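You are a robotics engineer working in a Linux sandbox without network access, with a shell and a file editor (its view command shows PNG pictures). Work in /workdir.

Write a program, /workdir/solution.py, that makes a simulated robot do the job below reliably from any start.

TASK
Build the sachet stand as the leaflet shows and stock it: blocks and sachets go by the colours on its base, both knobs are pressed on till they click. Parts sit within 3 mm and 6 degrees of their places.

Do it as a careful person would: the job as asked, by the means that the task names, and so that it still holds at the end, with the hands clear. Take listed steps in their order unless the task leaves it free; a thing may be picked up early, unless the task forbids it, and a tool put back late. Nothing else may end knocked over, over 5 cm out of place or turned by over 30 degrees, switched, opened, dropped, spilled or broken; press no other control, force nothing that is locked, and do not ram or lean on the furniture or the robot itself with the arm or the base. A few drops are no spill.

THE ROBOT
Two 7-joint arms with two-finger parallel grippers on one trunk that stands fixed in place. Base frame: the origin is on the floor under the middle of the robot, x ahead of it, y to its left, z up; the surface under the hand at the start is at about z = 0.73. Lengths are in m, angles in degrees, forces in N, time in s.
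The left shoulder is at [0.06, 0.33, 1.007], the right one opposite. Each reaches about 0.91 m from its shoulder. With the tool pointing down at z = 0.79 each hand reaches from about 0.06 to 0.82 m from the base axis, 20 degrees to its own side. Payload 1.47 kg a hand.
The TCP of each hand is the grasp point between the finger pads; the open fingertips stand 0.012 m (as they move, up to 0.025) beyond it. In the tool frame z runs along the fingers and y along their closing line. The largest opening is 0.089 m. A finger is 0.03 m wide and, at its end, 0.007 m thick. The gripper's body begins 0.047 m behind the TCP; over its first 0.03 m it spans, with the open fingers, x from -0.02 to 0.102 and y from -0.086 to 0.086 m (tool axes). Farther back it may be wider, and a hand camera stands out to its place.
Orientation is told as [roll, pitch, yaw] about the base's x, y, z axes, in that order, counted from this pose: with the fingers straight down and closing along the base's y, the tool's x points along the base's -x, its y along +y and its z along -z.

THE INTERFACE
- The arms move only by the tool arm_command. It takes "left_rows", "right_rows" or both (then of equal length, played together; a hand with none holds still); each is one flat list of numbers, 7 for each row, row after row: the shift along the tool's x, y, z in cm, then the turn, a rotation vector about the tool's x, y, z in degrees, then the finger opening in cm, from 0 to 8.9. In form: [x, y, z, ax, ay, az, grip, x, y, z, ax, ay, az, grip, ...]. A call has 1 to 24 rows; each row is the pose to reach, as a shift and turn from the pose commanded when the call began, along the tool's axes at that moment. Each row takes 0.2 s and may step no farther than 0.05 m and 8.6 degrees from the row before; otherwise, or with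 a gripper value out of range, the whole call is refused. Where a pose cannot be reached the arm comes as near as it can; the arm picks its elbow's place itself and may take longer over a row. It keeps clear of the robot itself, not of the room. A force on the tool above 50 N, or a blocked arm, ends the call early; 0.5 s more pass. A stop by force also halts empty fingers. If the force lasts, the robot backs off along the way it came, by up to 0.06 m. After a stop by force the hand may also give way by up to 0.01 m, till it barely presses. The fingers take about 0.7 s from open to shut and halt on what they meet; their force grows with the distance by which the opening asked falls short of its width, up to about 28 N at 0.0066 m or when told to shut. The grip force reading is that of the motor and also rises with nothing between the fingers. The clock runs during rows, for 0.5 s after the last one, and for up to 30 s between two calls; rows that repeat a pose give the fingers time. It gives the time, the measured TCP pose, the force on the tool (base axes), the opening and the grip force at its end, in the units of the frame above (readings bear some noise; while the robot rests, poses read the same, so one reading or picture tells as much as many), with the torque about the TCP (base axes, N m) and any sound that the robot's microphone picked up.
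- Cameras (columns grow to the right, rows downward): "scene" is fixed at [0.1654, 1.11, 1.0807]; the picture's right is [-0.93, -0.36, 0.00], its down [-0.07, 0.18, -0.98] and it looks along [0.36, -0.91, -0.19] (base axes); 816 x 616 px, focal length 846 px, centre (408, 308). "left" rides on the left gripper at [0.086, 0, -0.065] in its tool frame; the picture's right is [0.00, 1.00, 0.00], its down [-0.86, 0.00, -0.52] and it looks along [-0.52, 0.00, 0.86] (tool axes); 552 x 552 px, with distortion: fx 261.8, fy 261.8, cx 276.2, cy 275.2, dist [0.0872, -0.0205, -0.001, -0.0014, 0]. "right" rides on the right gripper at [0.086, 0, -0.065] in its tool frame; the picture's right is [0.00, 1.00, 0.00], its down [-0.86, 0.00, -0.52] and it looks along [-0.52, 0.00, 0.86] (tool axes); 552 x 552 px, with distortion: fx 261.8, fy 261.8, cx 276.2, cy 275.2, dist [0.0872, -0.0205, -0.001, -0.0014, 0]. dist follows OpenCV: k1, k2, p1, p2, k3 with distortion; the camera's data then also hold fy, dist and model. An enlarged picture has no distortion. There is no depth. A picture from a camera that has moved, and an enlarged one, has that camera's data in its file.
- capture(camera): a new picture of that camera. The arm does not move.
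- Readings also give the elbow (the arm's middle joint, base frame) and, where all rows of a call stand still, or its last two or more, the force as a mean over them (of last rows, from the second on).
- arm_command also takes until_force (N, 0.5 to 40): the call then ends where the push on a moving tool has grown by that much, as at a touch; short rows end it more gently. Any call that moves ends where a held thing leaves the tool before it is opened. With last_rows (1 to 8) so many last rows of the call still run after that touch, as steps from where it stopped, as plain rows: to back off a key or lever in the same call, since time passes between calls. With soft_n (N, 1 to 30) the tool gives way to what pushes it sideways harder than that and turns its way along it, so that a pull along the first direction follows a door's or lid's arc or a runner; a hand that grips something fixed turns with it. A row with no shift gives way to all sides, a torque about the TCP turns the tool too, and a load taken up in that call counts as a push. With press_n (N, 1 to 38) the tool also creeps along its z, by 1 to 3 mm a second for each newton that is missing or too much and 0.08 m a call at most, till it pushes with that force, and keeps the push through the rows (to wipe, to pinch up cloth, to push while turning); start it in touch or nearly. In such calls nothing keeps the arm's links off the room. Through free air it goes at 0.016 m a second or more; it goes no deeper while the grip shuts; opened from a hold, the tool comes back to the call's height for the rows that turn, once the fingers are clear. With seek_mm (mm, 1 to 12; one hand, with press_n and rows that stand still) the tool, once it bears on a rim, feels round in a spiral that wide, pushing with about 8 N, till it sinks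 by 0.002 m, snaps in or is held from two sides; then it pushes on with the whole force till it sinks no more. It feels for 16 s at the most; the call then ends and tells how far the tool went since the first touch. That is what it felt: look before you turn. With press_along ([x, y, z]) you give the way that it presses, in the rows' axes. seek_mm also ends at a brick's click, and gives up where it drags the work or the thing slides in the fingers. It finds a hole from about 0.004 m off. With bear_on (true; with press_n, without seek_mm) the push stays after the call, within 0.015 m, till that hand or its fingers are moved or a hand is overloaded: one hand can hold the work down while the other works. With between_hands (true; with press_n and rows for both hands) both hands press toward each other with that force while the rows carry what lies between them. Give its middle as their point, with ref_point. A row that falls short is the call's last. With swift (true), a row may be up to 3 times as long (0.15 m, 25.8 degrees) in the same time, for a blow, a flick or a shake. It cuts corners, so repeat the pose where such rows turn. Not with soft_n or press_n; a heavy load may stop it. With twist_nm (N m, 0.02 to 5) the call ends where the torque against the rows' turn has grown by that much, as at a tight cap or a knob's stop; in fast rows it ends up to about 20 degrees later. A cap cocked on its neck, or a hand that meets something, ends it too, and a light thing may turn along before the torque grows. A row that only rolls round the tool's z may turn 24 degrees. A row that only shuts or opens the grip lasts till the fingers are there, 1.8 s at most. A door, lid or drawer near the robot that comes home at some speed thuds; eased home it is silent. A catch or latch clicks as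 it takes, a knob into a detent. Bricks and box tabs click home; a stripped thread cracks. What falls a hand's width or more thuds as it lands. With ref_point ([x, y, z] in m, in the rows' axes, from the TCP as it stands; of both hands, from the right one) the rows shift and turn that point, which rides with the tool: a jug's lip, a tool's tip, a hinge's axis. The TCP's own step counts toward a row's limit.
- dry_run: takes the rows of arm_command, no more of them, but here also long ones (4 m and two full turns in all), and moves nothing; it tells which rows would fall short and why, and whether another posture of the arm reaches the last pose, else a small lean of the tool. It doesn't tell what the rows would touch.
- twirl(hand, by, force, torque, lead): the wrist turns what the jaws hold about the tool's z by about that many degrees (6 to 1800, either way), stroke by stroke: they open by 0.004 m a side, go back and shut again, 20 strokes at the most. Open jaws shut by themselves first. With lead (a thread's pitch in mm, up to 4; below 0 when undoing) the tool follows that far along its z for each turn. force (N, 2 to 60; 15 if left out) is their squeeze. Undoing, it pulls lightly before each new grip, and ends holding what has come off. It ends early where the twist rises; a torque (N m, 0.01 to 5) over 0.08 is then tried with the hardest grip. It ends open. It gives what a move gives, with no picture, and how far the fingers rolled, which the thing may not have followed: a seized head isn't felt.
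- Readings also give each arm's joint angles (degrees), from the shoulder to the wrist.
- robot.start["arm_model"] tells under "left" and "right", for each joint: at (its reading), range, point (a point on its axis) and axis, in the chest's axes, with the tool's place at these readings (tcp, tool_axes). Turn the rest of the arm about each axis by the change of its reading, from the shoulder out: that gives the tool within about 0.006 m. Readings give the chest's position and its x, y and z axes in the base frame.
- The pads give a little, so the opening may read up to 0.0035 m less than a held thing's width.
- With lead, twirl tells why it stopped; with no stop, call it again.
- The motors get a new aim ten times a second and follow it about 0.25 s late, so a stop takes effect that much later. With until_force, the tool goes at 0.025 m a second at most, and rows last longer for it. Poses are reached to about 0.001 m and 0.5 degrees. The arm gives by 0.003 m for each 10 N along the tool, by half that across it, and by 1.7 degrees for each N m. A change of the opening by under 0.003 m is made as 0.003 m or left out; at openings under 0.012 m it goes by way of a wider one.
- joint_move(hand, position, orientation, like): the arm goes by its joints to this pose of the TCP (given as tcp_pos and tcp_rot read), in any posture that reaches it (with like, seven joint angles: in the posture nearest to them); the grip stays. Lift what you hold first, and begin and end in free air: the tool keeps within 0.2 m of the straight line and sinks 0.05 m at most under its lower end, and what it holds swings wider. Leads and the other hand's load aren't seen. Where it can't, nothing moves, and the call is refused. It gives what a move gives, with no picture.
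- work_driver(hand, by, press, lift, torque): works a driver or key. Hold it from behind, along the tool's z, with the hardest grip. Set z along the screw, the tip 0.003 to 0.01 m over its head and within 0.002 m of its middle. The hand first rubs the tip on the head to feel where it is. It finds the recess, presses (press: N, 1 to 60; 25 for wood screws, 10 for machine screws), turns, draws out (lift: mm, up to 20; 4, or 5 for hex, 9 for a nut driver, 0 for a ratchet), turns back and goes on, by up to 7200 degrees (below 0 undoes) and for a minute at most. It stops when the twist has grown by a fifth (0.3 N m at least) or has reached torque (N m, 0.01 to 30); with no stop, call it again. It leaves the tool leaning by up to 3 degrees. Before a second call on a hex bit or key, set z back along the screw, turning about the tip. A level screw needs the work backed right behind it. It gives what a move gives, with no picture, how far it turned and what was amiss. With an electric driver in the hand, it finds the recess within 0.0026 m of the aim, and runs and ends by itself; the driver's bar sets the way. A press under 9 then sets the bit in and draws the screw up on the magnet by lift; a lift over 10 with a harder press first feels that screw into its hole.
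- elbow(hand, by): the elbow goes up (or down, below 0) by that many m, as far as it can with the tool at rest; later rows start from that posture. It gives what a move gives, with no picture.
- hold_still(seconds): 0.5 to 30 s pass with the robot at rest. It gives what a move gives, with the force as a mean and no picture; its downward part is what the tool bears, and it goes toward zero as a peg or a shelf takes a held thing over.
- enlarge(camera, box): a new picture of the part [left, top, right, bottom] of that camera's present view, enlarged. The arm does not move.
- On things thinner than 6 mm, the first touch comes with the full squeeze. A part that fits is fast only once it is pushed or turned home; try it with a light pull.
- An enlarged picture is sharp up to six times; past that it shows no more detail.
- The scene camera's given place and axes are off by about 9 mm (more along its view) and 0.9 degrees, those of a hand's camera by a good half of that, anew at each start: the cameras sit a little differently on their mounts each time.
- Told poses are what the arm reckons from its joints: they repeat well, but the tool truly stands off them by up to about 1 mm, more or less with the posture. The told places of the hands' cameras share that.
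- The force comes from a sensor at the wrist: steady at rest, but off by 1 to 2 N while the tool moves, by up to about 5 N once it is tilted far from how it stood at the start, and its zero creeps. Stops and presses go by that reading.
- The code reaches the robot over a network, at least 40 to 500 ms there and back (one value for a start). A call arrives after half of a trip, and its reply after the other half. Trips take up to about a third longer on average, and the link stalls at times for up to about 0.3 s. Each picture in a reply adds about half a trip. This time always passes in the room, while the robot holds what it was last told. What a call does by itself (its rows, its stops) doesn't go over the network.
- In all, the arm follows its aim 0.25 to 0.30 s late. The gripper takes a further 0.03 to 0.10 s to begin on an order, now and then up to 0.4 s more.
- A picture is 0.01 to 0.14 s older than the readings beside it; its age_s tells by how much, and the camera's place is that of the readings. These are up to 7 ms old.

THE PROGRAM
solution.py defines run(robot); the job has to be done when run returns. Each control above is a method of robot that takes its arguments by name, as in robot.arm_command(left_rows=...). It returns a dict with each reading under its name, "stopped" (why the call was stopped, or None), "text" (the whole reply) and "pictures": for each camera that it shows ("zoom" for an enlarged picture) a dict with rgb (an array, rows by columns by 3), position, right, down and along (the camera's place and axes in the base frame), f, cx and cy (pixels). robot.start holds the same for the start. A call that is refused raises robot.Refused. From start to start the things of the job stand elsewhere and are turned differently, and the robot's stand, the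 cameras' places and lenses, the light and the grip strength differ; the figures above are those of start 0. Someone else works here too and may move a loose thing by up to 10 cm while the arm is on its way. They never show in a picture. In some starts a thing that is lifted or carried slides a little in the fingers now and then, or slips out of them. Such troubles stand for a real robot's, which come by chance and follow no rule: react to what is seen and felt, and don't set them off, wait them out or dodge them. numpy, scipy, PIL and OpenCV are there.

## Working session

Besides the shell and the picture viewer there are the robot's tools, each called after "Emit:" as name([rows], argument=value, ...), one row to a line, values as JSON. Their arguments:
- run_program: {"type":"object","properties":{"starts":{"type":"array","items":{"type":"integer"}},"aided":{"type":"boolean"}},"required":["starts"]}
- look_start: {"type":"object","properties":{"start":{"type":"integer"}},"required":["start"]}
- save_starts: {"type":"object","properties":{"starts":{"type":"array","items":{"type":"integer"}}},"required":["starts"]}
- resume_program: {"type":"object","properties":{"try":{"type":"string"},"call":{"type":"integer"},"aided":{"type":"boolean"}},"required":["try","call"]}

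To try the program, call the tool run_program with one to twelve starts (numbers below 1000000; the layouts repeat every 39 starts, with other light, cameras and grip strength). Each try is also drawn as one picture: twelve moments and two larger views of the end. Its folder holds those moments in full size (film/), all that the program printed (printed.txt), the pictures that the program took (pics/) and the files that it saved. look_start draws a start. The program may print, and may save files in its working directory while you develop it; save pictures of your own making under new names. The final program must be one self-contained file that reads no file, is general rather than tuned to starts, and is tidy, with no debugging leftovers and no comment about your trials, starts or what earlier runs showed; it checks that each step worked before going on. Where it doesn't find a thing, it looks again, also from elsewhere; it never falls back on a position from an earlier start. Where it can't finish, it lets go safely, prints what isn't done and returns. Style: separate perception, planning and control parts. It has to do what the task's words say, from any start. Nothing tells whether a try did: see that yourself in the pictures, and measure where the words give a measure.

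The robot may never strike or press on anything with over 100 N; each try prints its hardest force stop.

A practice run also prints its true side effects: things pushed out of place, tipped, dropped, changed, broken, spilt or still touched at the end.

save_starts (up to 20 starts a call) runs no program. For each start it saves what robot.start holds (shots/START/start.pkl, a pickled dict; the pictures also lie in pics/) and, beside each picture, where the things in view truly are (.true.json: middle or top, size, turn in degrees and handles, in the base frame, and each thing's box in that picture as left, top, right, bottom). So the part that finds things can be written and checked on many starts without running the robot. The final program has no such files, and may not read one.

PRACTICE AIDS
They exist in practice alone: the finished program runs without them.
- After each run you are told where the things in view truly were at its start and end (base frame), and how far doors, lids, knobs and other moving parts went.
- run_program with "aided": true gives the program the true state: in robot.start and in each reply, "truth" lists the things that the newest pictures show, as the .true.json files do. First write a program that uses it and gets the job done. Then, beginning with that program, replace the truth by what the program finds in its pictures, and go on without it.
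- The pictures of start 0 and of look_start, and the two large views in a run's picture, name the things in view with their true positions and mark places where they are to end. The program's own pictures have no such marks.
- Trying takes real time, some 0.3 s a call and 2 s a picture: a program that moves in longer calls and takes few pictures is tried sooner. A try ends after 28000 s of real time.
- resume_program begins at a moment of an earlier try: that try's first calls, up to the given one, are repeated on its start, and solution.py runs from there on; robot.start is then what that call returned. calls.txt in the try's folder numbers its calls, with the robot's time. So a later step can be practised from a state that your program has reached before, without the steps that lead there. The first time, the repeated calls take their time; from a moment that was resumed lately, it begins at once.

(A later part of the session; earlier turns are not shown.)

```bash
cd /workdir; cat src/85_handling.py src/90_task.py
```

```text
# ----------------------------------------------------------------------------
# Control, part 3: taking, passing, fitting and pressing a part.
# ----------------------------------------------------------------------------

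class Fitter(Crew):
    def close_on(self, hand, grasp, T, feel=False):
        """Reach for the part at T and shut the fingers.  Tells whether they hold it; if not they have backed off.

        With feel, the fingertips first feel for what the part lies on, and then rise by what they grow in shutting.
        """
        opening, goal = hand.opening, T @ grasp.T
        if not hand.move(T @ grasp.backed_off(grasp.bite + 8), goal, step=5, until_force=7) or gap(hand.T, goal)[0] < 2:
            if feel:
                growth = fingertip(grasp.width) - fingertip(opening)
                hand.move(goal @ shift(z=growth + 3), step=0.8, until_force=3)
                hand.move(hand.aim @ shift(z=-max(growth - 1, 0)))
            hand.grip(grasp.shut)
            if hand.holds and -4.5 < hand.width - grasp.width < 3:
                return True
            hand.grip(opening)
        hand.move(T @ grasp.backed_off(grasp.bite + 14), step=10)
        return False

    def approach(self, thing, plan):
        """Bring the fingers up to a part, looking at it on the way.  Returns the pose in which to take it."""
        hand, grasp, site = plan.hand, plan.grasp, plan.sites[0]
        self.stand_by(hand.partner)
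        hand.opening = site.fingers(grasp)[1]
        tipped = inv(taken_at(thing)) @ site.T
        self.travel(hand, hand.arm.pulled_in(site.T @ grasp.backed_off(grasp.bite + 55), 8))
        for back in (grasp.bite + 14, 0):
            around = apply(thing.world, box(*np.c_[thing.shape.low - 12, thing.shape.high + 12].ravel()))
            if not self.scene.locate(self.look(hand, around), thing, 8 if back and not thing.parent else 3):
                thing.chain[-1].lost = not seen(thing.chain[-1])
                thing.missed_at += (thing.middle,) * (thing.parent is None)
                raise Lost(thing, "is not where it was")
            if back:
                hand.go(taken_at(thing) @ tipped @ grasp.backed_off(back), step=20, rest=1)
        return taken_at(thing) @ tipped

    def pick(self, thing, plan):
        hand, grasp, site = plan.hand, plan.grasp, plan.sites[0]
        if not self.close_on(hand, grasp, self.approach(thing, plan), grasp.bite < 6):
            raise Lost(thing, "was not between the fingers")
        hand.take(thing, grasp)
        if hand.move(raised(hand.aim, site.rise), step=5, until_force=15):
            self.withdraw(hand, site.fingers(grasp)[1])
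            raise Lost(thing, "is caught")

    def drag(self, thing, plan):
        """Press on a lying part with the shut fingertips and slide it; it is sought anew afterwards."""
        hand, (start, end) = plan.hand, plan.sites
        touch, slide = self.approach(thing, plan) @ plan.grasp.T, end.T @ inv(start.T)
        hand.move(touch, raised(touch, TABLE - thing.corners[:, 2].max() - 4), step=1.5, until_force=4)
        hand.move(raised(hand.aim, -2), step=1, rest=1)
        hand.move(slide @ hand.aim, step=5, until_force=12)
        thing.attach(None, slide @ thing.world)
        thing.lost = True
        hand.go(raised(hand.aim, 20), step=10)

    def withdraw(self, hand, opening, by=12):
        """Open the fingers and draw them off the part."""
        bite, thing = hand.taken.bite, hand.let_go()
        hand.grip(opening)
        hand.move(hand.aim @ shift(z=-bite - by), step=10, rest=1)
        return thing

    def hand_over(self, giver, taken, T):
        """Pass the load to the other hand, with the part at T."""
        taker, thing = giver.partner, giver.load
        self.stand_by(taker)
        self.travel(giver, giver.arm.pulled_in(shift(y=200 * outward(giver.arm)) @ giver.pose_for(T), 20))
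        taker.opening = taken.opened(14)
        self.travel(taker, T @ taken.backed_off(taken.bite + 50))
        self.travel(giver, giver.pose_for(T))
        aside = self.look_from_aside(taker, thing.corners)
        for back in (taken.bite + 14, 0):
            views = aside + self.look(taker, thing.corners) + self.look(giver, thing.corners, giver.drift)
            if not self.scene.gauge(views, thing):
                raise Trouble(f"the {thing} has turned in the fingers")
            if elbow_room(giver.grasp, taken) < 0.5:
                raise Trouble(f"the {thing} has slid in the fingers")
            if back:
                taker.go(thing.world @ taken.backed_off(back), step=20, rest=1)
        if not self.close_on(taker, taken, thing.world):
            raise Trouble(f"the {taker.side} hand did not get hold of the {thing}")
        self.withdraw(giver, giver.taken.opened(14), 50)
        taker.take(thing, taken)
        self.stand_by(giver)

    def set_down(self, plan):
        """Stand the held part on the table."""
        hand, site = plan.hand, plan.sites[0]
        self.stand_by(hand.partner)
        self.travel(hand, hand.pose_for(raised(site.T, HOVER)))
        hand.move(hand.pose_for(raised(site.T, 8)), step=4, until_force=4)
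        hand.move(hand.pose_for(raised(site.T, -4)), step=1, until_force=4)
        self.withdraw(hand, site.fingers(plan.grasp)[1]).attach(None, site.T)

    def put_away(self, hand):
        """Lower the held part onto a free place, however it hangs, and let go."""
        self.stand_by(hand.partner)
        options = [raised(T, 40) for T in itertools.islice(resting_poses(self.scene, hand), 24)]
        if options:
            self.travel(hand, next((T for T in options if self.way(hand, T)), options[0]))
        hand.move(raised(hand.aim, TABLE + 5 - hand.aim[2, 3]), step=3, until_force=4)
        self.withdraw(hand, FULLY_OPEN, 40).lost = True

    def measure(self, hand, step, close):
        """Look at the held part and its seat with both cameras.  Returns the seat, turned like the part."""
        thing, base = hand.load, self.scene.base
        seat = step.seat(base)
        whole = np.vstack([thing.corners, apply(seat, step.contacts)])
        spots = [apply(seat, point + box(-22, 22, -22, 22, -12, 25)) for point in step.contacts]
        spots = [np.vstack(spots)] if step.span < 50 else spots
        shows = self.scene.measure(self.look_twice(hand, whole, *(spots if close else ())), thing)
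        hand.check_load()
        if not seen(base, 0.35):
            raise Lost(base, "is not where it was")
        if not shows:
            raise Trouble(f"the {thing} has turned in the fingers")
        if thing.kind is not SACHET:
            hand.off_middle.append(hand.hold.T[1, 3])
        seat = step.seat(base)
        return seat @ step.nearest_turn(seat, thing.world)

    def lower(self, hand, seat, top, bottom):
        """Bring the held part down on its seat till it bears.  Returns how high above the seat it is then."""
        heights, kind = [top], hand.load.kind
        while heights[-1] > bottom:
            heights.append(max(bottom, heights[-1] - (3.5 if bottom + 10 < heights[-1] < kind.entry - 3 else 1.0)))
        hand.move(*(hand.pose_for(raised(seat, h)) for h in heights), until_force=4 if kind is SACHET else 5)
        return (inv(seat) @ hand.load.world)[2, 3]

    def right_boards(self, hand, step):
        """Draw each leaning end board upright by its tenon, in a slot of the held bar.  Tells whether one leant."""
        home = self.scene.base.world @ step.T
        turn = step.nearest_turn(home, hand.load.world)
        tenons = zip(step.contacts, step.shifted_contacts)
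        leaning = [(due, tenon) for due, tenon in tenons if abs(tenon[0] - due[0]) > 2]
        for due, tenon in leaning:
            tipped = pose(pitch=np.copysign(3, due[0])) @ shift(-due[0]) @ turn
            way = [home @ shift(*(point + up * UP)) @ tipped for point, up in ((tenon, 4), (tenon, -5), (due, -5))]
            hand.move(*map(hand.pose_for, way), step=1.5, rest=1, until_force=4)
            hand.go(raised(hand.aim, 9), hand.pose_for(raised(home @ turn, BAR.entry + 4.5)), step=4, rest=1)
        return bool(leaning)

    def insert(self, step, plan):
        """Bring the held part over its seat and into it, and let go."""
        hand, kind, site = plan.hand, step.kind, plan.sites[0]
        _, opening, drop = site.fingers(plan.grasp)
        self.stand_by(hand.partner)
        self.travel(hand, hover(hand, site))
        seat = self.measure(hand, step, False)
        if gap(plan.grasp.T, hand.grasp.T)[1] > 7:
            raise Trouble(f"the {hand.load} has turned in the fingers")
        hand.move(*(hand.pose_for(raised(seat, kind.entry + h)) for h in (12, 4.5)), step=5, rest=1, until_force=6)
        for offsets in step.trials():
            seat, height = self.measure(hand, step, True), kind.entry + 3.5
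            if kind is BAR and self.right_boards(hand, step):
                seat = self.measure(hand, step, True)
            for offset in offsets:
                height = self.lower(hand, seat @ shift(*offset), height - 0.5, drop or -3.5)
                if height < (7 if kind is KNOB else drop + 2):
                    if self.went_down(hand, step):
                        return self.release(hand, step, opening)
                    break
            hand.go(*(hand.pose_for(raised(seat, kind.entry + h)) for h in (7, 4.5)), step=8, rest=1)
        hand.go(hand.pose_for(raised(seat, kind.entry + HOVER)), step=8)
        raise Trouble(f"the {hand.load} does not go in")

    def went_down(self, hand, step):
        """Whether the part has gone down with the hand; one that bears on a tenon may give way in the fingers."""
        if step.kind not in (BAR, KNOB):
            return True
        self.measure(hand, step, False)
        return step.seated(self.scene.base, hand.load)

    def release(self, hand, step, opening):
        """Let go of the part on its seat, and see that it sits there."""
        base, thing = self.scene.base, self.withdraw(hand, opening)
        seat = step.seat(base)
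        step.releases += 1
        thing.attach(base, seat @ step.nearest_turn(seat, thing.world))
        shows = self.scene.inspect(self.look_twice(hand, thing.corners), hand.drift, thing)
        thing.attach(None)
        if not (shows and step.seated(base, thing)):
            raise Lost(thing, "does not sit right")

    def press_home(self, hand, knob):
        """Press a knob down with the shut fingertips.  Tells whether it clicked."""
        clicks = hand.clicks
        hand.grip(0)
        touch = shift(*(apply(knob.world, knob.shape.high[2] * UP) - lowest_tip(hand.drift.world))) @ hand.T
        hand.go(raised(touch, 12), raised(touch, 4), step=10)
        hand.move(raised(touch, -8), step=1, until_force=4)
        for force in (22, 30, 38):
            if hand.clicks == clicks:
                hand.press(force)
        hand.opening = 40.0
        hand.go(raised(touch, 8), raised(touch, 25), step=5, rest=1)
        self.scene.inspect(self.look_twice(hand, knob.corners), hand.drift, knob)
        return hand.clicks > clicks
# ----------------------------------------------------------------------------
# The job: what to do next.
# ----------------------------------------------------------------------------

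class Builder(Fitter):
    def __init__(self, robot):
        super().__init__(robot)
        self.steps, self.tried = [], []

    def outlook(self, thing, T):
        """What it will cost to fit the thing from T when its turn has come."""
        scene, kind, costs = self.scene, thing.kind, []
        for k, step in enumerate(self.steps):
            if step.takes(thing) and not step.thing:
                built = [Body(s.kind.shape, scene.base.T @ s.T) for s in self.steps[:k]]
                room = Room([b for b in scene.bodies if b in scene.scenery or not b.kind.grips] + built)
                plan = next(plans(self.hands, grasps(kind), [Site(room, T, lift_for(kind), Site.TAKING)],
                                  seats(room, kind, scene.base.T @ step.T)), None)
                costs.append(plan.cost if plan else np.inf)
        return max(costs)

    def stopovers(self, thing, below=np.inf):
        """Sites on the table where the thing can stand and be fitted from at a cost below the given one."""
        room, sites, radius = Room(self.scene.without(thing)), [], np.linalg.norm(thing.shape.high[:2]) + 12
        for place in self.scene.free_places(thing, radius, (450, thing.middle[1]), 6) if thing.kind.stands else ():
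            for yaw in (0, 90) if thing.kind is not KNOB and len(sites) < 8 else (0,) * (len(sites) < 24):
                cost = self.outlook(thing, place @ pose(yaw=yaw))
                sites += [Site(room, place @ pose(yaw=yaw + turn), 20, Site.LEAVING, cost / 2)
                          for turn in thing.kind.turns if cost < below]
        return sites

    def first_plan(self, thing, *sites, limit=FAIR, options=grasps):
        """The cheapest Plan that takes the thing from where it is to one of the sites, or None."""
        return next(plans(self.hands, options(thing.kind), sources(Room(self.scene.without(thing)), thing), *sites,
                          shunned=self.tried, limit=limit), None)

    def fetch_far_knob(self):
        """Pick up a knob that the finished frame would bar the way to.  Tells whether there was one."""
        for knob in sorted(self.scene.all(KNOB), key=lambda k: k.middle[0]):
            cost = self.outlook(knob, knob.world)
            plan = self.first_plan(knob, self.stopovers(knob, cost - 2), limit=LAST_RESORT) if cost > 7 else None
            if plan:
                self.pick(knob, plan)
                return True
        return False

    def fetch(self, step, loose):
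        """Pick up a part for the step: one that has fallen first, and by the simplest way that leads to its seat."""
        def goals(thing):
            return seats(Room(self.scene.without(thing)), step.kind, step.seat(self.scene.base))

        def by_handover(thing):
            room = Room(self.scene.without(thing))
            holds = plans(self.hands, grasps(step.kind), sources(room, thing),
                          shunned=self.tried, limit=LAST_RESORT, varied=True)
            best = Passing(room, self.hands, step.kind, goals(thing)).best(holds)
            return best and best[0]

        ways = (lambda thing: self.first_plan(thing, goals(thing)),
                lambda thing: self.first_plan(thing, self.stopovers(thing)),
                lambda thing: len(self.tried) < 6 and drag_plan(self.scene, self.hands, thing),
                by_handover,
                lambda thing: self.first_plan(thing, goals(thing), limit=LAST_RESORT),
                lambda thing: self.first_plan(thing, limit=LAST_RESORT, options=makeshift_grasps))
        lying, racked = [t for t in loose if t.parent is None], [t for t in loose if t.parent]
        for things, way in itertools.product((lying, racked), ways):
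            options = [(plan, thing) for thing in things if (plan := way(thing))]
            if options:
                plan, thing = min(options, key=lambda option: option[0].cost)
                self.tried.append((plan.hand, plan.grasp.T))
                return self.pick(thing, plan) if plan.grasp.width else self.drag(thing, plan)
        step.dead_ends += 1
        if step.dead_ends > 2:
            raise Stuck(f"no hand can fetch the {step}")
        raise Lost(loose[0], "seems to be out of reach")

    def deliver(self, hand, step):
        """Fit the held part if this hold allows it; otherwise get a better hold."""
        thing, grasp = hand.load, hand.grasp
        room = Room(self.scene.without(thing))
        goals = seats(room, step.kind, step.seat(self.scene.base)) if step.takes(thing) else []
        direct = list(plans([hand], [grasp], goals, limit=LAST_RESORT))
        fair = [plan for plan in direct if plan.cost < FAIR]
        if fair:
            return self.insert(step, next((p for p in fair if self.way(hand, hover(hand, p.sites[0]))), fair[0]))
        stopover = next(plans([hand], [grasp], self.stopovers(thing), limit=LAST_RESORT), None)
        if stopover:
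            return self.set_down(stopover)
        handover = goals and Passing(room, self.hands, step.kind, goals).best([Plan(hand, grasp, (), 0.0)])
        if handover:
            return self.hand_over(hand, *handover[1:])
        return self.insert(step, direct[0]) if direct else self.put_away(hand)

    def fasten(self, step):
        """Press the step's knob home, with the hand that has set it on if that is still there."""
        knob = step.thing
        hand = min(self.hands, key=lambda h: gap(h.T, knob.world)[0])
        if gap(hand.T, knob.world)[0] > 80:
            plan = self.first_plan(knob, limit=LAST_RESORT)
            if plan is None:
                raise Stuck("no hand can press the knob")
            hand = plan.hand
            self.stand_by(hand.partner)
            self.travel(hand, knob.world @ plan.grasp.backed_off(plan.grasp.bite + 14))
        step.presses += 1
        step.done = self.press_home(hand, knob) or step.presses == 3
        if step.presses == 3:
            print("a knob is pressed on, but no click was heard")

    def advance(self, step):
        """Do the next thing that the step calls for."""
        base = self.scene.base
        lost = next((t for t in self.scene.things if t.lost), None)
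        holder = next((hand for hand in self.hands if hand.load), None)
        loose = [t for t in self.scene.things if step.takes(t) and t.parent is not base]
        seated = next((t for t in loose if step.seated(base, t)), None)
        if lost:
            self.search(lost)
        elif holder and holder.setbacks >= 3:
            self.put_away(holder)
        elif holder:
            self.deliver(holder, step)
        elif step.thing:
            self.fasten(step)
        elif seated:
            step.accept(base, seated)
        elif not (step is self.steps[len(POCKETS)] and self.fetch_far_knob()):
            self.fetch(step, loose)

    def carry_out(self, step):
        self.tried = []
        for _ in range(40):
            try:
                self.advance(step)
            except Trouble as trouble:
                print(trouble)
                for hand in self.hands:
                    hand.setbacks += 1
            if step.done:
                return print(f"fitted: {step}")
        raise Stuck(f"the {step} will not be fitted")

    def build(self):
        self.steps = self.steps or leaflet_steps(self.survey())
        for step in self.steps:
            if not step.done:
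                self.carry_out(step)

    def stand_clear(self):
        """Let go of what is still held, and take both hands away from the work."""
        for hand in self.hands:
            for _ in range(3):
                with contextlib.suppress(Trouble):
                    if hand.load:
                        self.put_away(hand)
                    self.stand_by(hand)
                    break


def run(robot):
    builder = Builder(robot)
    try:
        builder.build()
    except (Stuck, Trouble, robot.Refused) as reason:
        left = ", ".join(str(step) for step in builder.steps if not step.done)
        print(f"Stopped: {reason}.  Not done: {left or 'the whole stand'}.")
    builder.stand_clear()
```

```bash
cd /workdir; dev/log.sh 045_start96 423 1070 | cut -c1-200; cat src/42_search.py src/80_crew.py
```

```text
fit_423_inspect 1.7s base:276/0.87 end_board:283/0.90 end_board:157/0.92 side_rail:66/0.82 side_rail:314/0.95 red_block:36/0.97 green_block:21/1.00 blue_block:23/0.96 top_bar:755/0.98 knob:295/0.94 Tr
at (577.7 -55.3 883.9 | -0.3 0.5 32.5) in parent (-104.4 0.2 153.9 | 0.1 0.6 -60.2)
fitted: knob
== #423 656s knob right tilt 22 w26 bite 11 at (-0 -0 34) z(0.30 0.17 -0.94) open 44 cost 4.8 sites 2 (2.0s)
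fit_429_locate 0.1s knob:70/0.81 True
at (763.9 -58.2 731.7 | -0.5 -2.2 -0.3)
fit_431_locate 0.0s knob:94/0.82 True
at (763.9 -58.0 731.6 | -0.5 -2.2 0.7)
#432 676s r [762.  -57.6 764.9] F [-0.4, 0.2, 0.0] w 0.0435  
#433 shut w 25.9 f 27.9 F [-0.8  0.1  0.5]
#434 679s r [762.3 -57.4 785.4] F [-0.3, -0.4, 0.0] w 0.0259  
-- #434 679s insert right tilt 20 open/drop (38, 0) cost 0.8 (0.1s)
#435 680s r [761.5 -56.9 894.4] F [0.1, 0.3, -0.3] w 0.0 STOP 4 (right hand): the held thing left the tool; the commanded pose is now the measured  
the knob slipped out of the fingers
-- #435 680s search knob from [763.29 -57.05 871.82] (0.0s)
fit_453_finds 15.4s  ['289 True (834.3 19.2 742.9 | 51.2 -73.2 3.3)', '280 True (834.3 19.2 742.9 | 105.3 35.3 -106.5)']
-- #453 695s drag knob left tilt 30 by [-51.96  30.     0.  ] cost 10.5 (18.7s)
fit_457_locate 0.0s knob:54/0.98 True
at (832.9 20.8 743.0 | 30.1 -86.3 30.1)
fit_459_locate 0.0s knob:23/0.96 True
at (832.5 21.1 743.0 | 30.9 -86.1 30.9)
#460 739s l [823.   12.5 784. ] F [-0.6, 0.0, 0.2] w 0.0 STOP 19  
#462 743s l [771.1  43.2 781.7] F [-0.5, -0.1, -0.3] w 0.0  
-- #463 744s search knob from [772.46  44.4  742.99] (0.0s)
fit_481_finds 10.1s  ['191 True (827.7 27.7 741.7 | -8.7 -96.4 66.7)', '159 False (827.1 27.3 740.6 | 38.2 -76.8 19.7)']
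-- #481 760s drag knob left tilt 30 by [-51.96  30.     0.  ] cost 7.0 (17.5s)
fit_483_locate 0.0s knob:68/0.91 True
at (826.6 28.9 743.0 | 31.2 -86.0 31.2)
fit_485_locate 0.0s knob:15/0.87 False
at (826.6 28.9 743.0 | 31.2 -86.0 31.2)
the knob is not where it was
-- #485 788s search knob from [818.5   22.14 743.01] (0.0s)
fit_504_finds 10.4s  ['69 False (827.2 27.5 743.9 | 104.8 37.3 -104.5)', '65 False (827.2 27.3 744.3 | 104.8 36.8 -105.1)']
fit_519_finds 10.9s  ['76 False (827.5 27.3 743.2 | 105.6 36.4 -105.3)', '74 False (827.5 27.3 743.2 | 29.8 -86.5 29.7)']
fit_539_finds 9.4s  ['13 False (818.5 14.5 743.8 | -47.4 89.1 40.1)', '12 False (826.2 30.2 746.0 | 24.0 -79.2 28.6)']
fit_561_finds 7.8s  []
fit_578_finds 9.9s  []
fit_597_finds 8.6s  []
fit_617_finds 9.3s  []
-- #617 996s drag knob left tilt 30 by [-51.96  30.     0.  ] cost 7.0 (16.3s)
fit_621_locate 0.0s knob:56/0.91 True
at (826.4 29.0 743.0 | 31.1 -86.1 31.1)
fit_623_locate 0.0s knob:23/0.83 True
at (826.4 28.9 743.0 | 31.7 -85.9 31.7)
#624 1040s l [817.2  21.8 783.9] F [-1.0, -0.4, 0.0] w 0.0 STOP 18  
#626 1044s l [764.6  51.7 781.8] F [-0.5, -0.3, -0.6] w 0.0  
-- #627 1045s search knob from [766.45  52.03 743.  ] (0.0s)
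fit_645_finds 10.3s  ['69 False (823.1 33.1 741.6 | 97.9 41.1 -101.9)', '68 False (823.3 33.0 741.8 | 98.7 41.1 -102.3)']
fit_663_finds 10.6s  ['64 False (823.3 32.9 743.3 | 18.9 -92.4 50.7)', '63 False (823.3 32.9 743.2 | 101.8 41.1 -101.2)']
fit_683_finds 10.6s  ['34 False (604.1 121.1 751.9 | -65.7 84.1 -51.2)', '15 False (810.9 21.3 746.0 | -43.7 87.7 39.1)']
fit_703_finds 11.3s  []
fit_722_finds 8.6s  []
fit_740_finds 8.6s  []
fit_760_finds 9.2s  []
-- #760 1254s drag knob left tilt 30 by [-51.96  30.    -0.  ] cost 6.1 (16.1s)
fit_764_locate 0.0s knob:50/0.98 True
at (822.3 34.3 743.0 | 36.2 -84.6 36.2)
fit_766_locate 0.0s knob:15/0.93 False
at (822.3 34.3 743.0 | 36.2 -84.6 36.2)
the knob is not where it was
-- #766 1294s search knob from [815.08  26.7  743.  ] (0.0s)
fit_785_finds 8.9s  ['18 False (823.0 32.9 743.7 | 100.2 41.3 -101.9)', '18 False (823.1 33.0 743.8 | 70.3 -56.0 -10.5)']
fit_802_finds 9.7s  ['20 False (823.2 32.9 743.2 | 34.6 -85.2 34.5)', '19 False (823.2 32.9 743.2 | 101.4 41.3 -101.5)']
fit_822_finds 9.2s  ['4 False (822.9 36.6 745.9 | 32.5 -80.7 35.3)', '3 False (814.3 27.7 734.8 | -3.4 11.8 179.5)']
fit_844_finds 8.6s  ['31 False (626.3 -93.5 797.5 | 65.3 132.0 -56.0)', '29 False (625.8 -93.1 795.2 | 44.6 -143.0 74.5)']
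fit_861_finds 10.1s  []
fit_880_finds 8.3s  []
fit_900_finds 9.1s  []
== #900 1501s knob right tilt 28 w26 bite 17 at (11 -0 -5) z(-0.97 0.00 0.26) open 44 cost 3.3 sites 1 (52.9s)
fit_902_locate 0.0s knob:88/0.36 False
at (626.3 -93.5 797.5 | 102.3 -97.3 44.6)
the knob is not where it was
-- #902 1535s search knob from [ 626.65 -101.19  790.36] (0.0s)
fit_922_finds 9.3s  ['4 False (815.4 24.6 736.7 | 0.8 -8.2 -0.3)', '3 False (815.4 24.6 736.6 | 1.1 -8.0 -0.3)']
fit_939_finds 10.8s  []
fit_956_finds 11.6s  ['20 False (823.0 33.0 742.7 | 100.9 42.0 -100.8)', '20 False (823.1 32.7 743.1 | -35.8 -100.8 96.0)']
fit_973_finds 11.4s  []
fit_992_finds 10.8s  []
fit_1010_finds 10.2s  []
fit_1029_finds 10.7s  ['4 False (814.2 27.6 735.5 | -7.8 -0.6 0.0)']
== #1029 1712s knob right tilt 56 w26 bite 8 at (17 -4 26) z(-0.56 0.17 -0.81) open 44 cost 10.4 sites 1 (16.4s)
fit_1034_locate 0.0s knob:98/0.97 True
at (822.6 33.6 742.9 | 36.2 -84.6 36.2)
fit_1036_locate 0.1s knob:96/0.91 True
at (822.4 33.4 742.9 | 35.8 -84.7 35.8)
#1037 1755s r [806.4  11.6 759. ] F [-0.7, 0.1, 0.2] w 0.044  
#1038 shut w 26.4 f 27.7 F [-0.8  0.2  0.5]
#1039 1758s r [806.5  11.8 780. ] F [-0.8, 0.1, 0.5] w 0.0264  
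-- #1039 1758s put_away right (12.9s)
#1041 1778s r [ 720.3 -335.8  769.6] F [-0.2, 0.1, 0.4] w 0.0264 STOP 18  
-- #1043 1782s search knob from [ 720.58 -340.54  747.76] (0.0s)
fit_1062_finds 8.5s  ['359 True (724.0 -331.1 730.9 | -1.1 0.3 180.0)', '359 True (724.1 -331.2 730.9 | -1.0 -0.1 110.4)']
== #1062 1798s knob right tilt 15 w26 bite 14 at (-5 0 32) z(-0.26 0.00 -0.97) open 44 cost 4.0 sites 2 (0.8s)
fit_1064_locate 0.0s knob:95/0.93 True
at (722.8 -331.0 730.0 | 0.0 -0.0 179.7)
fit_1066_locate 0.0s knob:96/0.93 True
at (722.4 -330.8 730.0 | -0.0 0.0 -178.7)
#1067 1814s r [ 726.7 -329.8  761.9] F [-0.6, -0.1, 0.1] w 0.0435  
#1068 shut w 25.3 f 27.8 F [-0.4 -0.1  0.1]
#1069 1816s r [ 727.  -329.7  781.2] F [-0.8, -0.1, 0.2] w 0.0253  
-- #1069 1816s insert right tilt 15 open/drop (38, 0) cost 1.2 (0.1s)
# ----------------------------------------------------------------------------
# Perception, part 3: finding a part that has fallen, however it lies.
# ----------------------------------------------------------------------------

DEPTHS = TABLE + np.r_[-2:70:0.8, 70:210:1.2]
SLANTS = np.radians(np.arange(-72, 73, 9))


def painted(view, tint):
    """Where the picture shows that tint."""
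    return likeness(tint_of(view.tone, np.percentile(view.tone[::8, ::8, 1], 60)), tint) > 0.1


def resemblance(views, thing, others):
    """The share of the thing's visible surface that has its tint."""
    corners = apply(thing.world, thing.shape.wire)
    inner = (corners + np.random.default_rng(0).permutation(corners)) / 2
    hits = [np.zeros(20)]
    for view in views:
        column, row = view.project(inner[view.shows(inner, others)]).astype(int).T
        hits.append(painted(view, thing.tint)[row, column])
    return np.concatenate(hits).mean()


def right_way_up(views, thing, bodies):
    """From -1 to 1: whether the part's marks are lighter than the places where they would be if it were upside down."""
    marks = thing.kind.marks
    pair = apply(thing.world, marks), apply(thing.world, marks * (1, 1, -1) + thing.shape.high[2] * UP)
    lighter = [np.zeros(5)]
    for view in views if len(marks) else ():
        here, there = (lookup(view.tone, view.project(points)[None])[0].mean(1) for points in pair)
        lighter.append((here - there)[view.shows(pair[0], bodies) & view.shows(pair[1], bodies)])
    return np.tanh(np.concatenate(lighter).mean() / 0.15)


class Crests:
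    """The thin edges of a view.  Each spans a plane with the eye."""

    def __init__(self, view):
        slope = np.gradient(view.tone, axis=1) + 1j * np.gradient(view.tone, axis=0)
        doubled = ndimage.gaussian_filter((slope ** 2).mean(2), 0.7)
        size, across = np.sqrt(np.abs(doubled)).astype(np.float32), np.exp(0.5j * np.angle(doubled))
        across, pixels = np.dstack([across.real, across.imag]), np.dstack(np.meshgrid(*map(np.arange, view.size)))
        ahead, behind = (lookup(size, pixels + side * across) for side in (1, -1))
        crest = (size > ahead) & (size >= behind) & (size > 1.2 * view.grain + 0.006)
        crest &= size > 0.3 * ndimage.maximum_filter(size, 7)
        crest[0, 0] = True
        centred = pixels + across * ((ahead - behind) / np.maximum(4 * size - 2 * ahead - 2 * behind, 1e-9))[..., None]
        self.view, self.eye, self.pixels = view, view.T[:3, 3], centred[crest]
        self.rays = unit(view.rays(self.pixels))
        self.planes = unit(np.cross(self.rays, view.rays(self.pixels + across[crest][:, ::-1] * (1, -1))))
        self.away, nearest = ndimage.distance_transform_edt(~crest, return_indices=True)
        self.nearest = (np.cumsum(crest) - 1).reshape(crest.shape)[tuple(nearest)]

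    def vouch(self, points):
        """How well each point lies on an edge of this view, and that edge's plane."""
        column, row = np.rint(self.view.project(points)).clip(0, self.view.size - 1).astype(int).T
        planes = self.planes[self.nearest[row, column]]
        miss = ((points - self.eye) * planes).sum(1)
        return (self.away[row, column] < 3) * np.exp(-0.5 * (miss / 0.8) ** 2), planes


def edge_cloud(views, tint, bodies):
    """Points on edges by that tint that the views agree on, off the table and the bodies, and the edges' directions."""
    crests, found = [Crests(view) for view in views], []
    for own in crests:
        beside = ndimage.maximum_filter(ndimage.minimum_filter(painted(own.view, tint), 3), 23)
        chosen = np.flatnonzero(beside[tuple(own.pixels.astype(int).clip(0, own.view.size - 1).T[::-1])])
        chosen = chosen[::len(chosen) // 3000 + 1]
        rays, planes = own.rays[chosen], own.planes[chosen]
        points = own.eye + (rays[:, None] * ((DEPTHS - own.eye[2]) / rays[:, 2:])[..., None]).reshape(-1, 3)
        votes = [other.vouch(points) for other in crests if other is not own]
        likely = np.flatnonzero(sum(weight for weight, _ in votes) > 1.7)
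        ray = likely // len(DEPTHS)
        ways = np.dstack([np.cross(rays, planes), rays])[ray] @ [np.cos(SLANTS), np.sin(SLANTS)]
        agreed = sum(weight[likely, None] * np.exp(-0.5 * ((plane[likely, None] @ ways)[:, 0] / 0.09) ** 2)
                     for weight, plane in votes)
        points, ways = points[likely], np.take_along_axis(ways, agreed.argmax(1)[:, None, None], 2)[..., 0]
        height = points[:, 2] - TABLE
        for body in bodies:
            roughness, local = 1 if isinstance(body, Thing) else 8, apply(inv(body.world), points)
            height = np.minimum(height, body.shape.distances(local, 2.0 * roughness) / roughness)
        score = agreed.max(1) * np.where(height < -3, 0, np.where(height < 1.5, 1.25, 1))
        order = np.lexsort((-score, ray))
        best = order[np.unique(ray[order], return_index=True)[1]]
        best = best[(score[best] > 0.9 + 0.33 * len(votes)) & (height[best] >= 1.5)]
        found.append(np.c_[points[best], ways[best]])
    return np.hsplit(np.vstack(found), 2)


def straight_runs(points, ways, count):
    """Frames on the longest straight edges of the cloud, with z along them."""
    def members(point, way):
        offsets = points - point
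        return ((np.linalg.norm(np.cross(offsets, way), axis=1) < 1.5 + 0.05 * np.abs(offsets @ way))
                & (np.abs(offsets @ way) < 35) & (np.abs(ways @ way) > 0.94))

    runs = [members(point, way) for point, way in zip(points[::3], ways[::3])]
    unused, frames = np.ones(len(points), bool), []
    while runs and len(frames) < count:
        run = max(runs, key=lambda r: (r & unused).sum())
        if (run & unused).sum() < 6:
            break
        unused &= ~run
        middle = points[run].mean(0)
        frames.append(along(middle, np.linalg.svd(points[run] - middle, full_matrices=False)[2][0]))
    return frames


def along(point, way):
    T, x = shift(*point), unit(np.cross(way, np.eye(3)[np.abs(way).argmin()]))
    T[:3, :3] = np.c_[x, np.cross(way, x), way]
    return T


@functools.lru_cache(maxsize=None)
def edge_distances(shape):
    """The distance from the shape's edges for each millimetre cube in and around it."""
    clear, (points, tangents) = np.ones((shape.high - shape.low).astype(int) + 25, bool), shape.drawn
    for step in (-1, 0, 1):
        clear[tuple(np.rint(points + step * tangents - shape.low + 12).astype(int).T)] = False
    return ndimage.distance_transform_edt(clear).astype(np.float32)


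def explained(shape, backs, points, width):
    """How many of the points lie on the shape's edges, for each of the inverse poses."""
    field = edge_distances(shape)
    local = (backs[:, :3].astype(np.float32) @ np.c_[points, np.ones(len(points))].T.astype(np.float32))
    cells = (local + (12.5 - shape.low)[:, None].astype(np.float32)).astype(np.int32)
    nearness = np.exp(-0.5 * (field / width) ** 2).ravel()
    return nearness[np.ravel_multi_index(tuple(cells.transpose(1, 0, 2)), field.shape, mode="clip")].sum(1)


def fallen_poses(thing, views, bodies, count=8):
    """The poses in which the thing best explains the edges that the bodies do not."""
    shape, (points, ways) = thing.shape, edge_cloud(views, thing.tint, bodies)
    random = np.random.default_rng(0)
    anchors = np.array([along(point, side * way) for point, way in zip(*shape.drawn) for side in (1, -1)
                        if point[0] + 1e-3 * point[1] >= 0])
    spins = np.array([pose(yaw=angle) for angle in np.arange(0, 360, np.clip(400 / shape.radius, 5, 12))])
    found = []
    for frame in straight_runs(points, ways, 10):
        near = random.permutation(points[np.linalg.norm(points - frame[:3, 3], axis=1) < 2 * shape.radius])
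        backs = (anchors[:, None] @ (spins @ inv(frame))).reshape(-1, 4, 4)
        backs = backs[np.argsort(-explained(shape, backs, near[:120], 3.5))[:12]]
        for scale in (1.0, 0.6, 0.3, 0.15):
            nudges = scale * random.normal(size=(150, 6)) * np.repeat([2.5, 150 / shape.radius], 3)
            moves = shift(*shape.middle) @ np.array([np.eye(4), *map(twist, nudges)]) @ shift(*-shape.middle)
            tries = moves @ backs[:, None]
            scores = explained(shape, tries.reshape(-1, 4, 4), near[:250], 1 + 2 * scale).reshape(len(backs), -1)
            backs = tries[np.arange(len(backs)), scores.argmax(1)]
        found += zip(explained(shape, backs, points, 1.2), map(inv, backs))
    return distinct([T for _, T in sorted(found, key=lambda f: -f[0])], shape)[:count]


def rolled_poses(thing, views, bodies, poses):
    """The ways in which a round part may rest at the places where these poses show its tint best."""
    middle, places = thing.shape.middle, []
    for T in sorted(poses, key=lambda T: -resemblance(views, Thing(thing.kind, T), bodies)):
        if all(np.linalg.norm(apply(T, middle) - place) > 12 for place in places):
            places.append(apply(T, middle))
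    turns = [(0, 0), (0, 180), *((yaw, 90) for yaw in range(0, 360, 30))]
    return [pose(place, *turn) @ shift(*-middle) for place in places[:3] for turn in turns]


def distinct(poses, shape):
    """The poses without those in which the shape stands as in an earlier one."""
    kept = []
    for T in poses:
        if all(np.linalg.norm(apply(T, shape.middle) - apply(other, shape.middle)) > 4 or T[:3, 2] @ other[:3, 2] < 0.99
               or abs(T[:3, 0] @ other[:3, 0]) < 0.99 and not isinstance(shape, Turned) for other in kept):
            kept.append(T)
    return kept


def upside_down(shape):
    return shift(*shape.middle) @ pose(roll=180) @ shift(*-shape.middle)


def settled(shape, T, room):
    """The pose made exactly level, if the shape all but lies flat on the table or on one of the room's bodies."""
    if isinstance(shape, Turned) and 10 < lean(T) < 170:
        T = T @ pose(yaw=np.degrees(np.arctan2(T[2, 1], T[2, 0])))
    axis = T[:3, np.abs(T[2, :3]).argmax()]
    tilt = np.degrees(np.cross(axis, UP * np.sign(axis[2])))
    middle = apply(T, shape.middle)
    flat = shift(*middle) @ twist(np.r_[0, 0, 0, tilt]) @ shift(*-middle) @ T
    floors = [TABLE] + [high[2] for low, high in room.bounds if ((low < middle) & (middle < high))[:2].all()]
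    flat = raised(flat, min(np.array(floors) - apply(flat, shape.corners)[:, 2].min(), key=abs))
    return flat if np.abs(apply(flat, shape.corners) - apply(T, shape.corners)).max() < 2.0 else T
# ----------------------------------------------------------------------------
# Control, part 2: both hands move through the scene and look at it.
# ----------------------------------------------------------------------------

HIGH = 1050.0
KIT = [(PLATE_RACK,), (SACHET_RACK,), *((BLOCK, colour) for colour in COLOURS), (BAR,), (KNOB,), (KNOB,)]
LOOKOUTS = [(x, y) for x in (520, 740) for y in (0, 240, -240)]


class Crew:
    def __init__(self, robot):
        readings = dict(robot.start)
        self.hands = left, right = [Hand(robot, side, readings) for side in ("left", "right")]
        left.partner, right.partner = right, left
        self.scene = Scene()

    def room_for(self, hand):
        return Room(self.scene.without(hand.load) + [hand.partner.body()])

    def way(self, hand, goal):
        return route(hand.arm, self.room_for(hand), hand.pieces, hand.T, hand.joints, goal)

    def travel(self, hand, goal):
        """Take the hand to goal over everything; an empty hand also gets an easy posture."""
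        path, easy = self.way(hand, goal), hand.arm.easy_posture(goal, 5)
        if easy is not None and (
                path is None or not hand.load and np.abs(hand.arm.follow(hand.joints, path)[0] - easy).max() > 60):
            self.unwind(hand, goal)
            path = self.way(hand, goal)
        if path is None:
            raise Trouble(f"the {hand.side} arm has no free way")
        hand.drift.T = np.eye(4)
        hand.go(*path, rest=1)

    def unwind(self, hand, goal):
        """Rise, and swing into an easy posture over goal."""
        height = CEILING if hand.load else HIGH
        start, end = (hand.arm.pulled_in(raised(T, max(0.0, height - T[2, 3])), 30) for T in (hand.T, goal))
        if hand.T[2, 3] < height - 10:
            hand.move(start)
        joints = hand.arm.easy_posture(end, 5)
        if joints is not None:
            self.swing(hand, joints)

    def swing(self, hand, joints, splits=2):
        """Take the arm into that posture, in halves if the robot refuses the whole.  Tells whether it got there."""
        postures = np.linspace(hand.joints, joints, 13)
        return hand.swing(joints) or (
            splits and self.room_for(hand).free(hand.pieces, [hand.arm.forward(p)[0] for p in postures], 30, 60)
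            and all(self.swing(hand, posture, splits - 1) for posture in postures[6::6]))

    def stand_by(self, hand):
        if gap(hand.T, hand.berth)[0] > 25:
            self.travel(hand, hand.berth)
        hand.open()

    def look(self, hand, points=None, drift=None):
        """A list with the hand's view, enlarged around the points if any are given."""
        picture = hand.picture(points)
        if picture is None:
            return []
        view = View(picture, hand.mount, drift)
        hand.sync(view)
        view.screens = [hand.body(camera=False), hand.partner.body()]
        return [view]

    def look_from_aside(self, hand, points):
        """A view from a little beside the plane between the fingers, in which a plate shows only its edge."""
        front, room, views = hand.aim, self.room_for(hand), []
        for T in (front @ shift(y=aside) for aside in (55, -55)):
            if not views and room.free(hand.pieces, line(front, T), 12) and hand.arm.follow(hand.joints, [T])[1] > 4:
                hand.move(T, rest=1)
                views = self.look(hand, points)
                hand.go(front, rest=1)
        return views

    def look_twice(self, hand, *regions):
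        """Views of each region from the working hand and from the other, which also shows the whole stand."""
        stand, other = apply(self.scene.base.world, box(-130, 130, -60, 60, 0, 100)), hand.partner
        views = self.look(other, np.vstack([stand, *regions]), other.drift)
        for k, points in enumerate(regions):
            views += self.look(hand, points, hand.drift)
            views += self.look(other, points, other.drift) if k or len(regions) == 1 else []
        return views

    def look_around(self, x, y):
        """Whole and enlarged views of a place on the table from several sides."""
        hand, views = min(self.hands, key=lambda h: (bool(h.load), abs(h.berth[1, 3] - y))), []
        self.stand_by(hand.partner)
        for options in ring_poses(hand.arm, x, y):
            for T in options:
                with contextlib.suppress(Trouble):
                    self.travel(hand, T)
                    hand.open()
                    views += self.look(hand) + self.look(hand, circle(x, y, 170, TABLE + 20))
                    break
        return views

    def lookouts(self, near):
        """Yield sets of views of the table, beginning near that place."""
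        for place in [near, *sorted(LOOKOUTS, key=lambda p: np.hypot(p[0] - near[0], p[1] - near[1]))]:
            yield self.look_around(*place)

    def moor(self):
        """Give each hand its place beside the stand."""
        for hand in self.hands:
            hand.berth = watch_pose(hand.arm, self.scene.base)

    def search(self, thing):
        """Find a lost thing again, looking on from place to place while there is doubt."""
        best = (-np.inf, False, None)
        for views in self.lookouts(thing.middle[:2]):
            best = _, sure, T = max([best, *self.scene.finds(views, thing)], key=lambda find: find[0])
            if sure:
                break
        if T is None:
            raise Stuck(f"the {thing} is not to be found")
        self.scene.restore(thing, T)
        if thing is self.scene.base:
            self.moor()

    def find(self, views, kind, colour=None):
        """Add a part that stands on the table to the scene, looking from elsewhere if the views do not show it."""
        looks = itertools.chain([views], self.lookouts((620, 0)))
        if not any(self.scene.identify(some, kind, colour) for some in looks):
            raise Stuck(f"the {kind.name} is not to be found")

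    def survey(self):
        """Calibrate the cameras on the base and find all parts.  Returns the colours of the base's dots."""
        scene, views = self.scene, []
        for hand in self.hands:
            hand.berth = overhead(hand.arm, 620, 200 * outward(hand.arm))
            self.unwind(hand, hand.berth)
        for hand in self.hands:
            views += self.look(hand)
        if not any(scene.identify([view], BASE) for view in views):
            self.find(views, BASE)
        above, around = list(views), []
        self.moor()
        self.stand_by(self.hands[1])
        for hand in self.hands:
            for k, T in enumerate([*calibration_poses(hand.arm, scene.base), hand.berth]):
                self.travel(hand, T)
                around += self.look(hand) + self.look(hand, apply(scene.base.T, 1.1 * BASE.shape.corners))
                above += around[-2:-1] if k == 1 else []
        if not scene.calibrate(views + around):
            raise Stuck("the cameras do not agree on the base")
        for part in KIT:
            self.find(above, *part)
        leaflet = find_leaflet(above, scene.base, scene.things)
        scene.scenery += [leaflet] if leaflet else []
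        scene.bare = bare_table(above, scene.things)
        return self.read_colours(views + around)

    def read_colours(self, views):
        """Tell the colours of the sachets and of the dots, looking closer while they do not add up."""
        scene = self.scene
        for _ in range(4):
            for sachet in scene.all(SACHET):
                sachet.colour = scene.read_colour(views, sachet) or sachet.colour
            dots = scene.read_dots(views)
            if any(len(scene.all(SACHET, colour)) != 2 for colour in COLOURS):
                views = views + self.look_around(*scene.all(SACHET_RACK)[0].middle[:2])
            elif set(dots) != set(COLOURS):
                views = views + self.look_around(*scene.base.middle[:2])
            else:
                return dots
        raise Stuck("the colours cannot be told apart")
```

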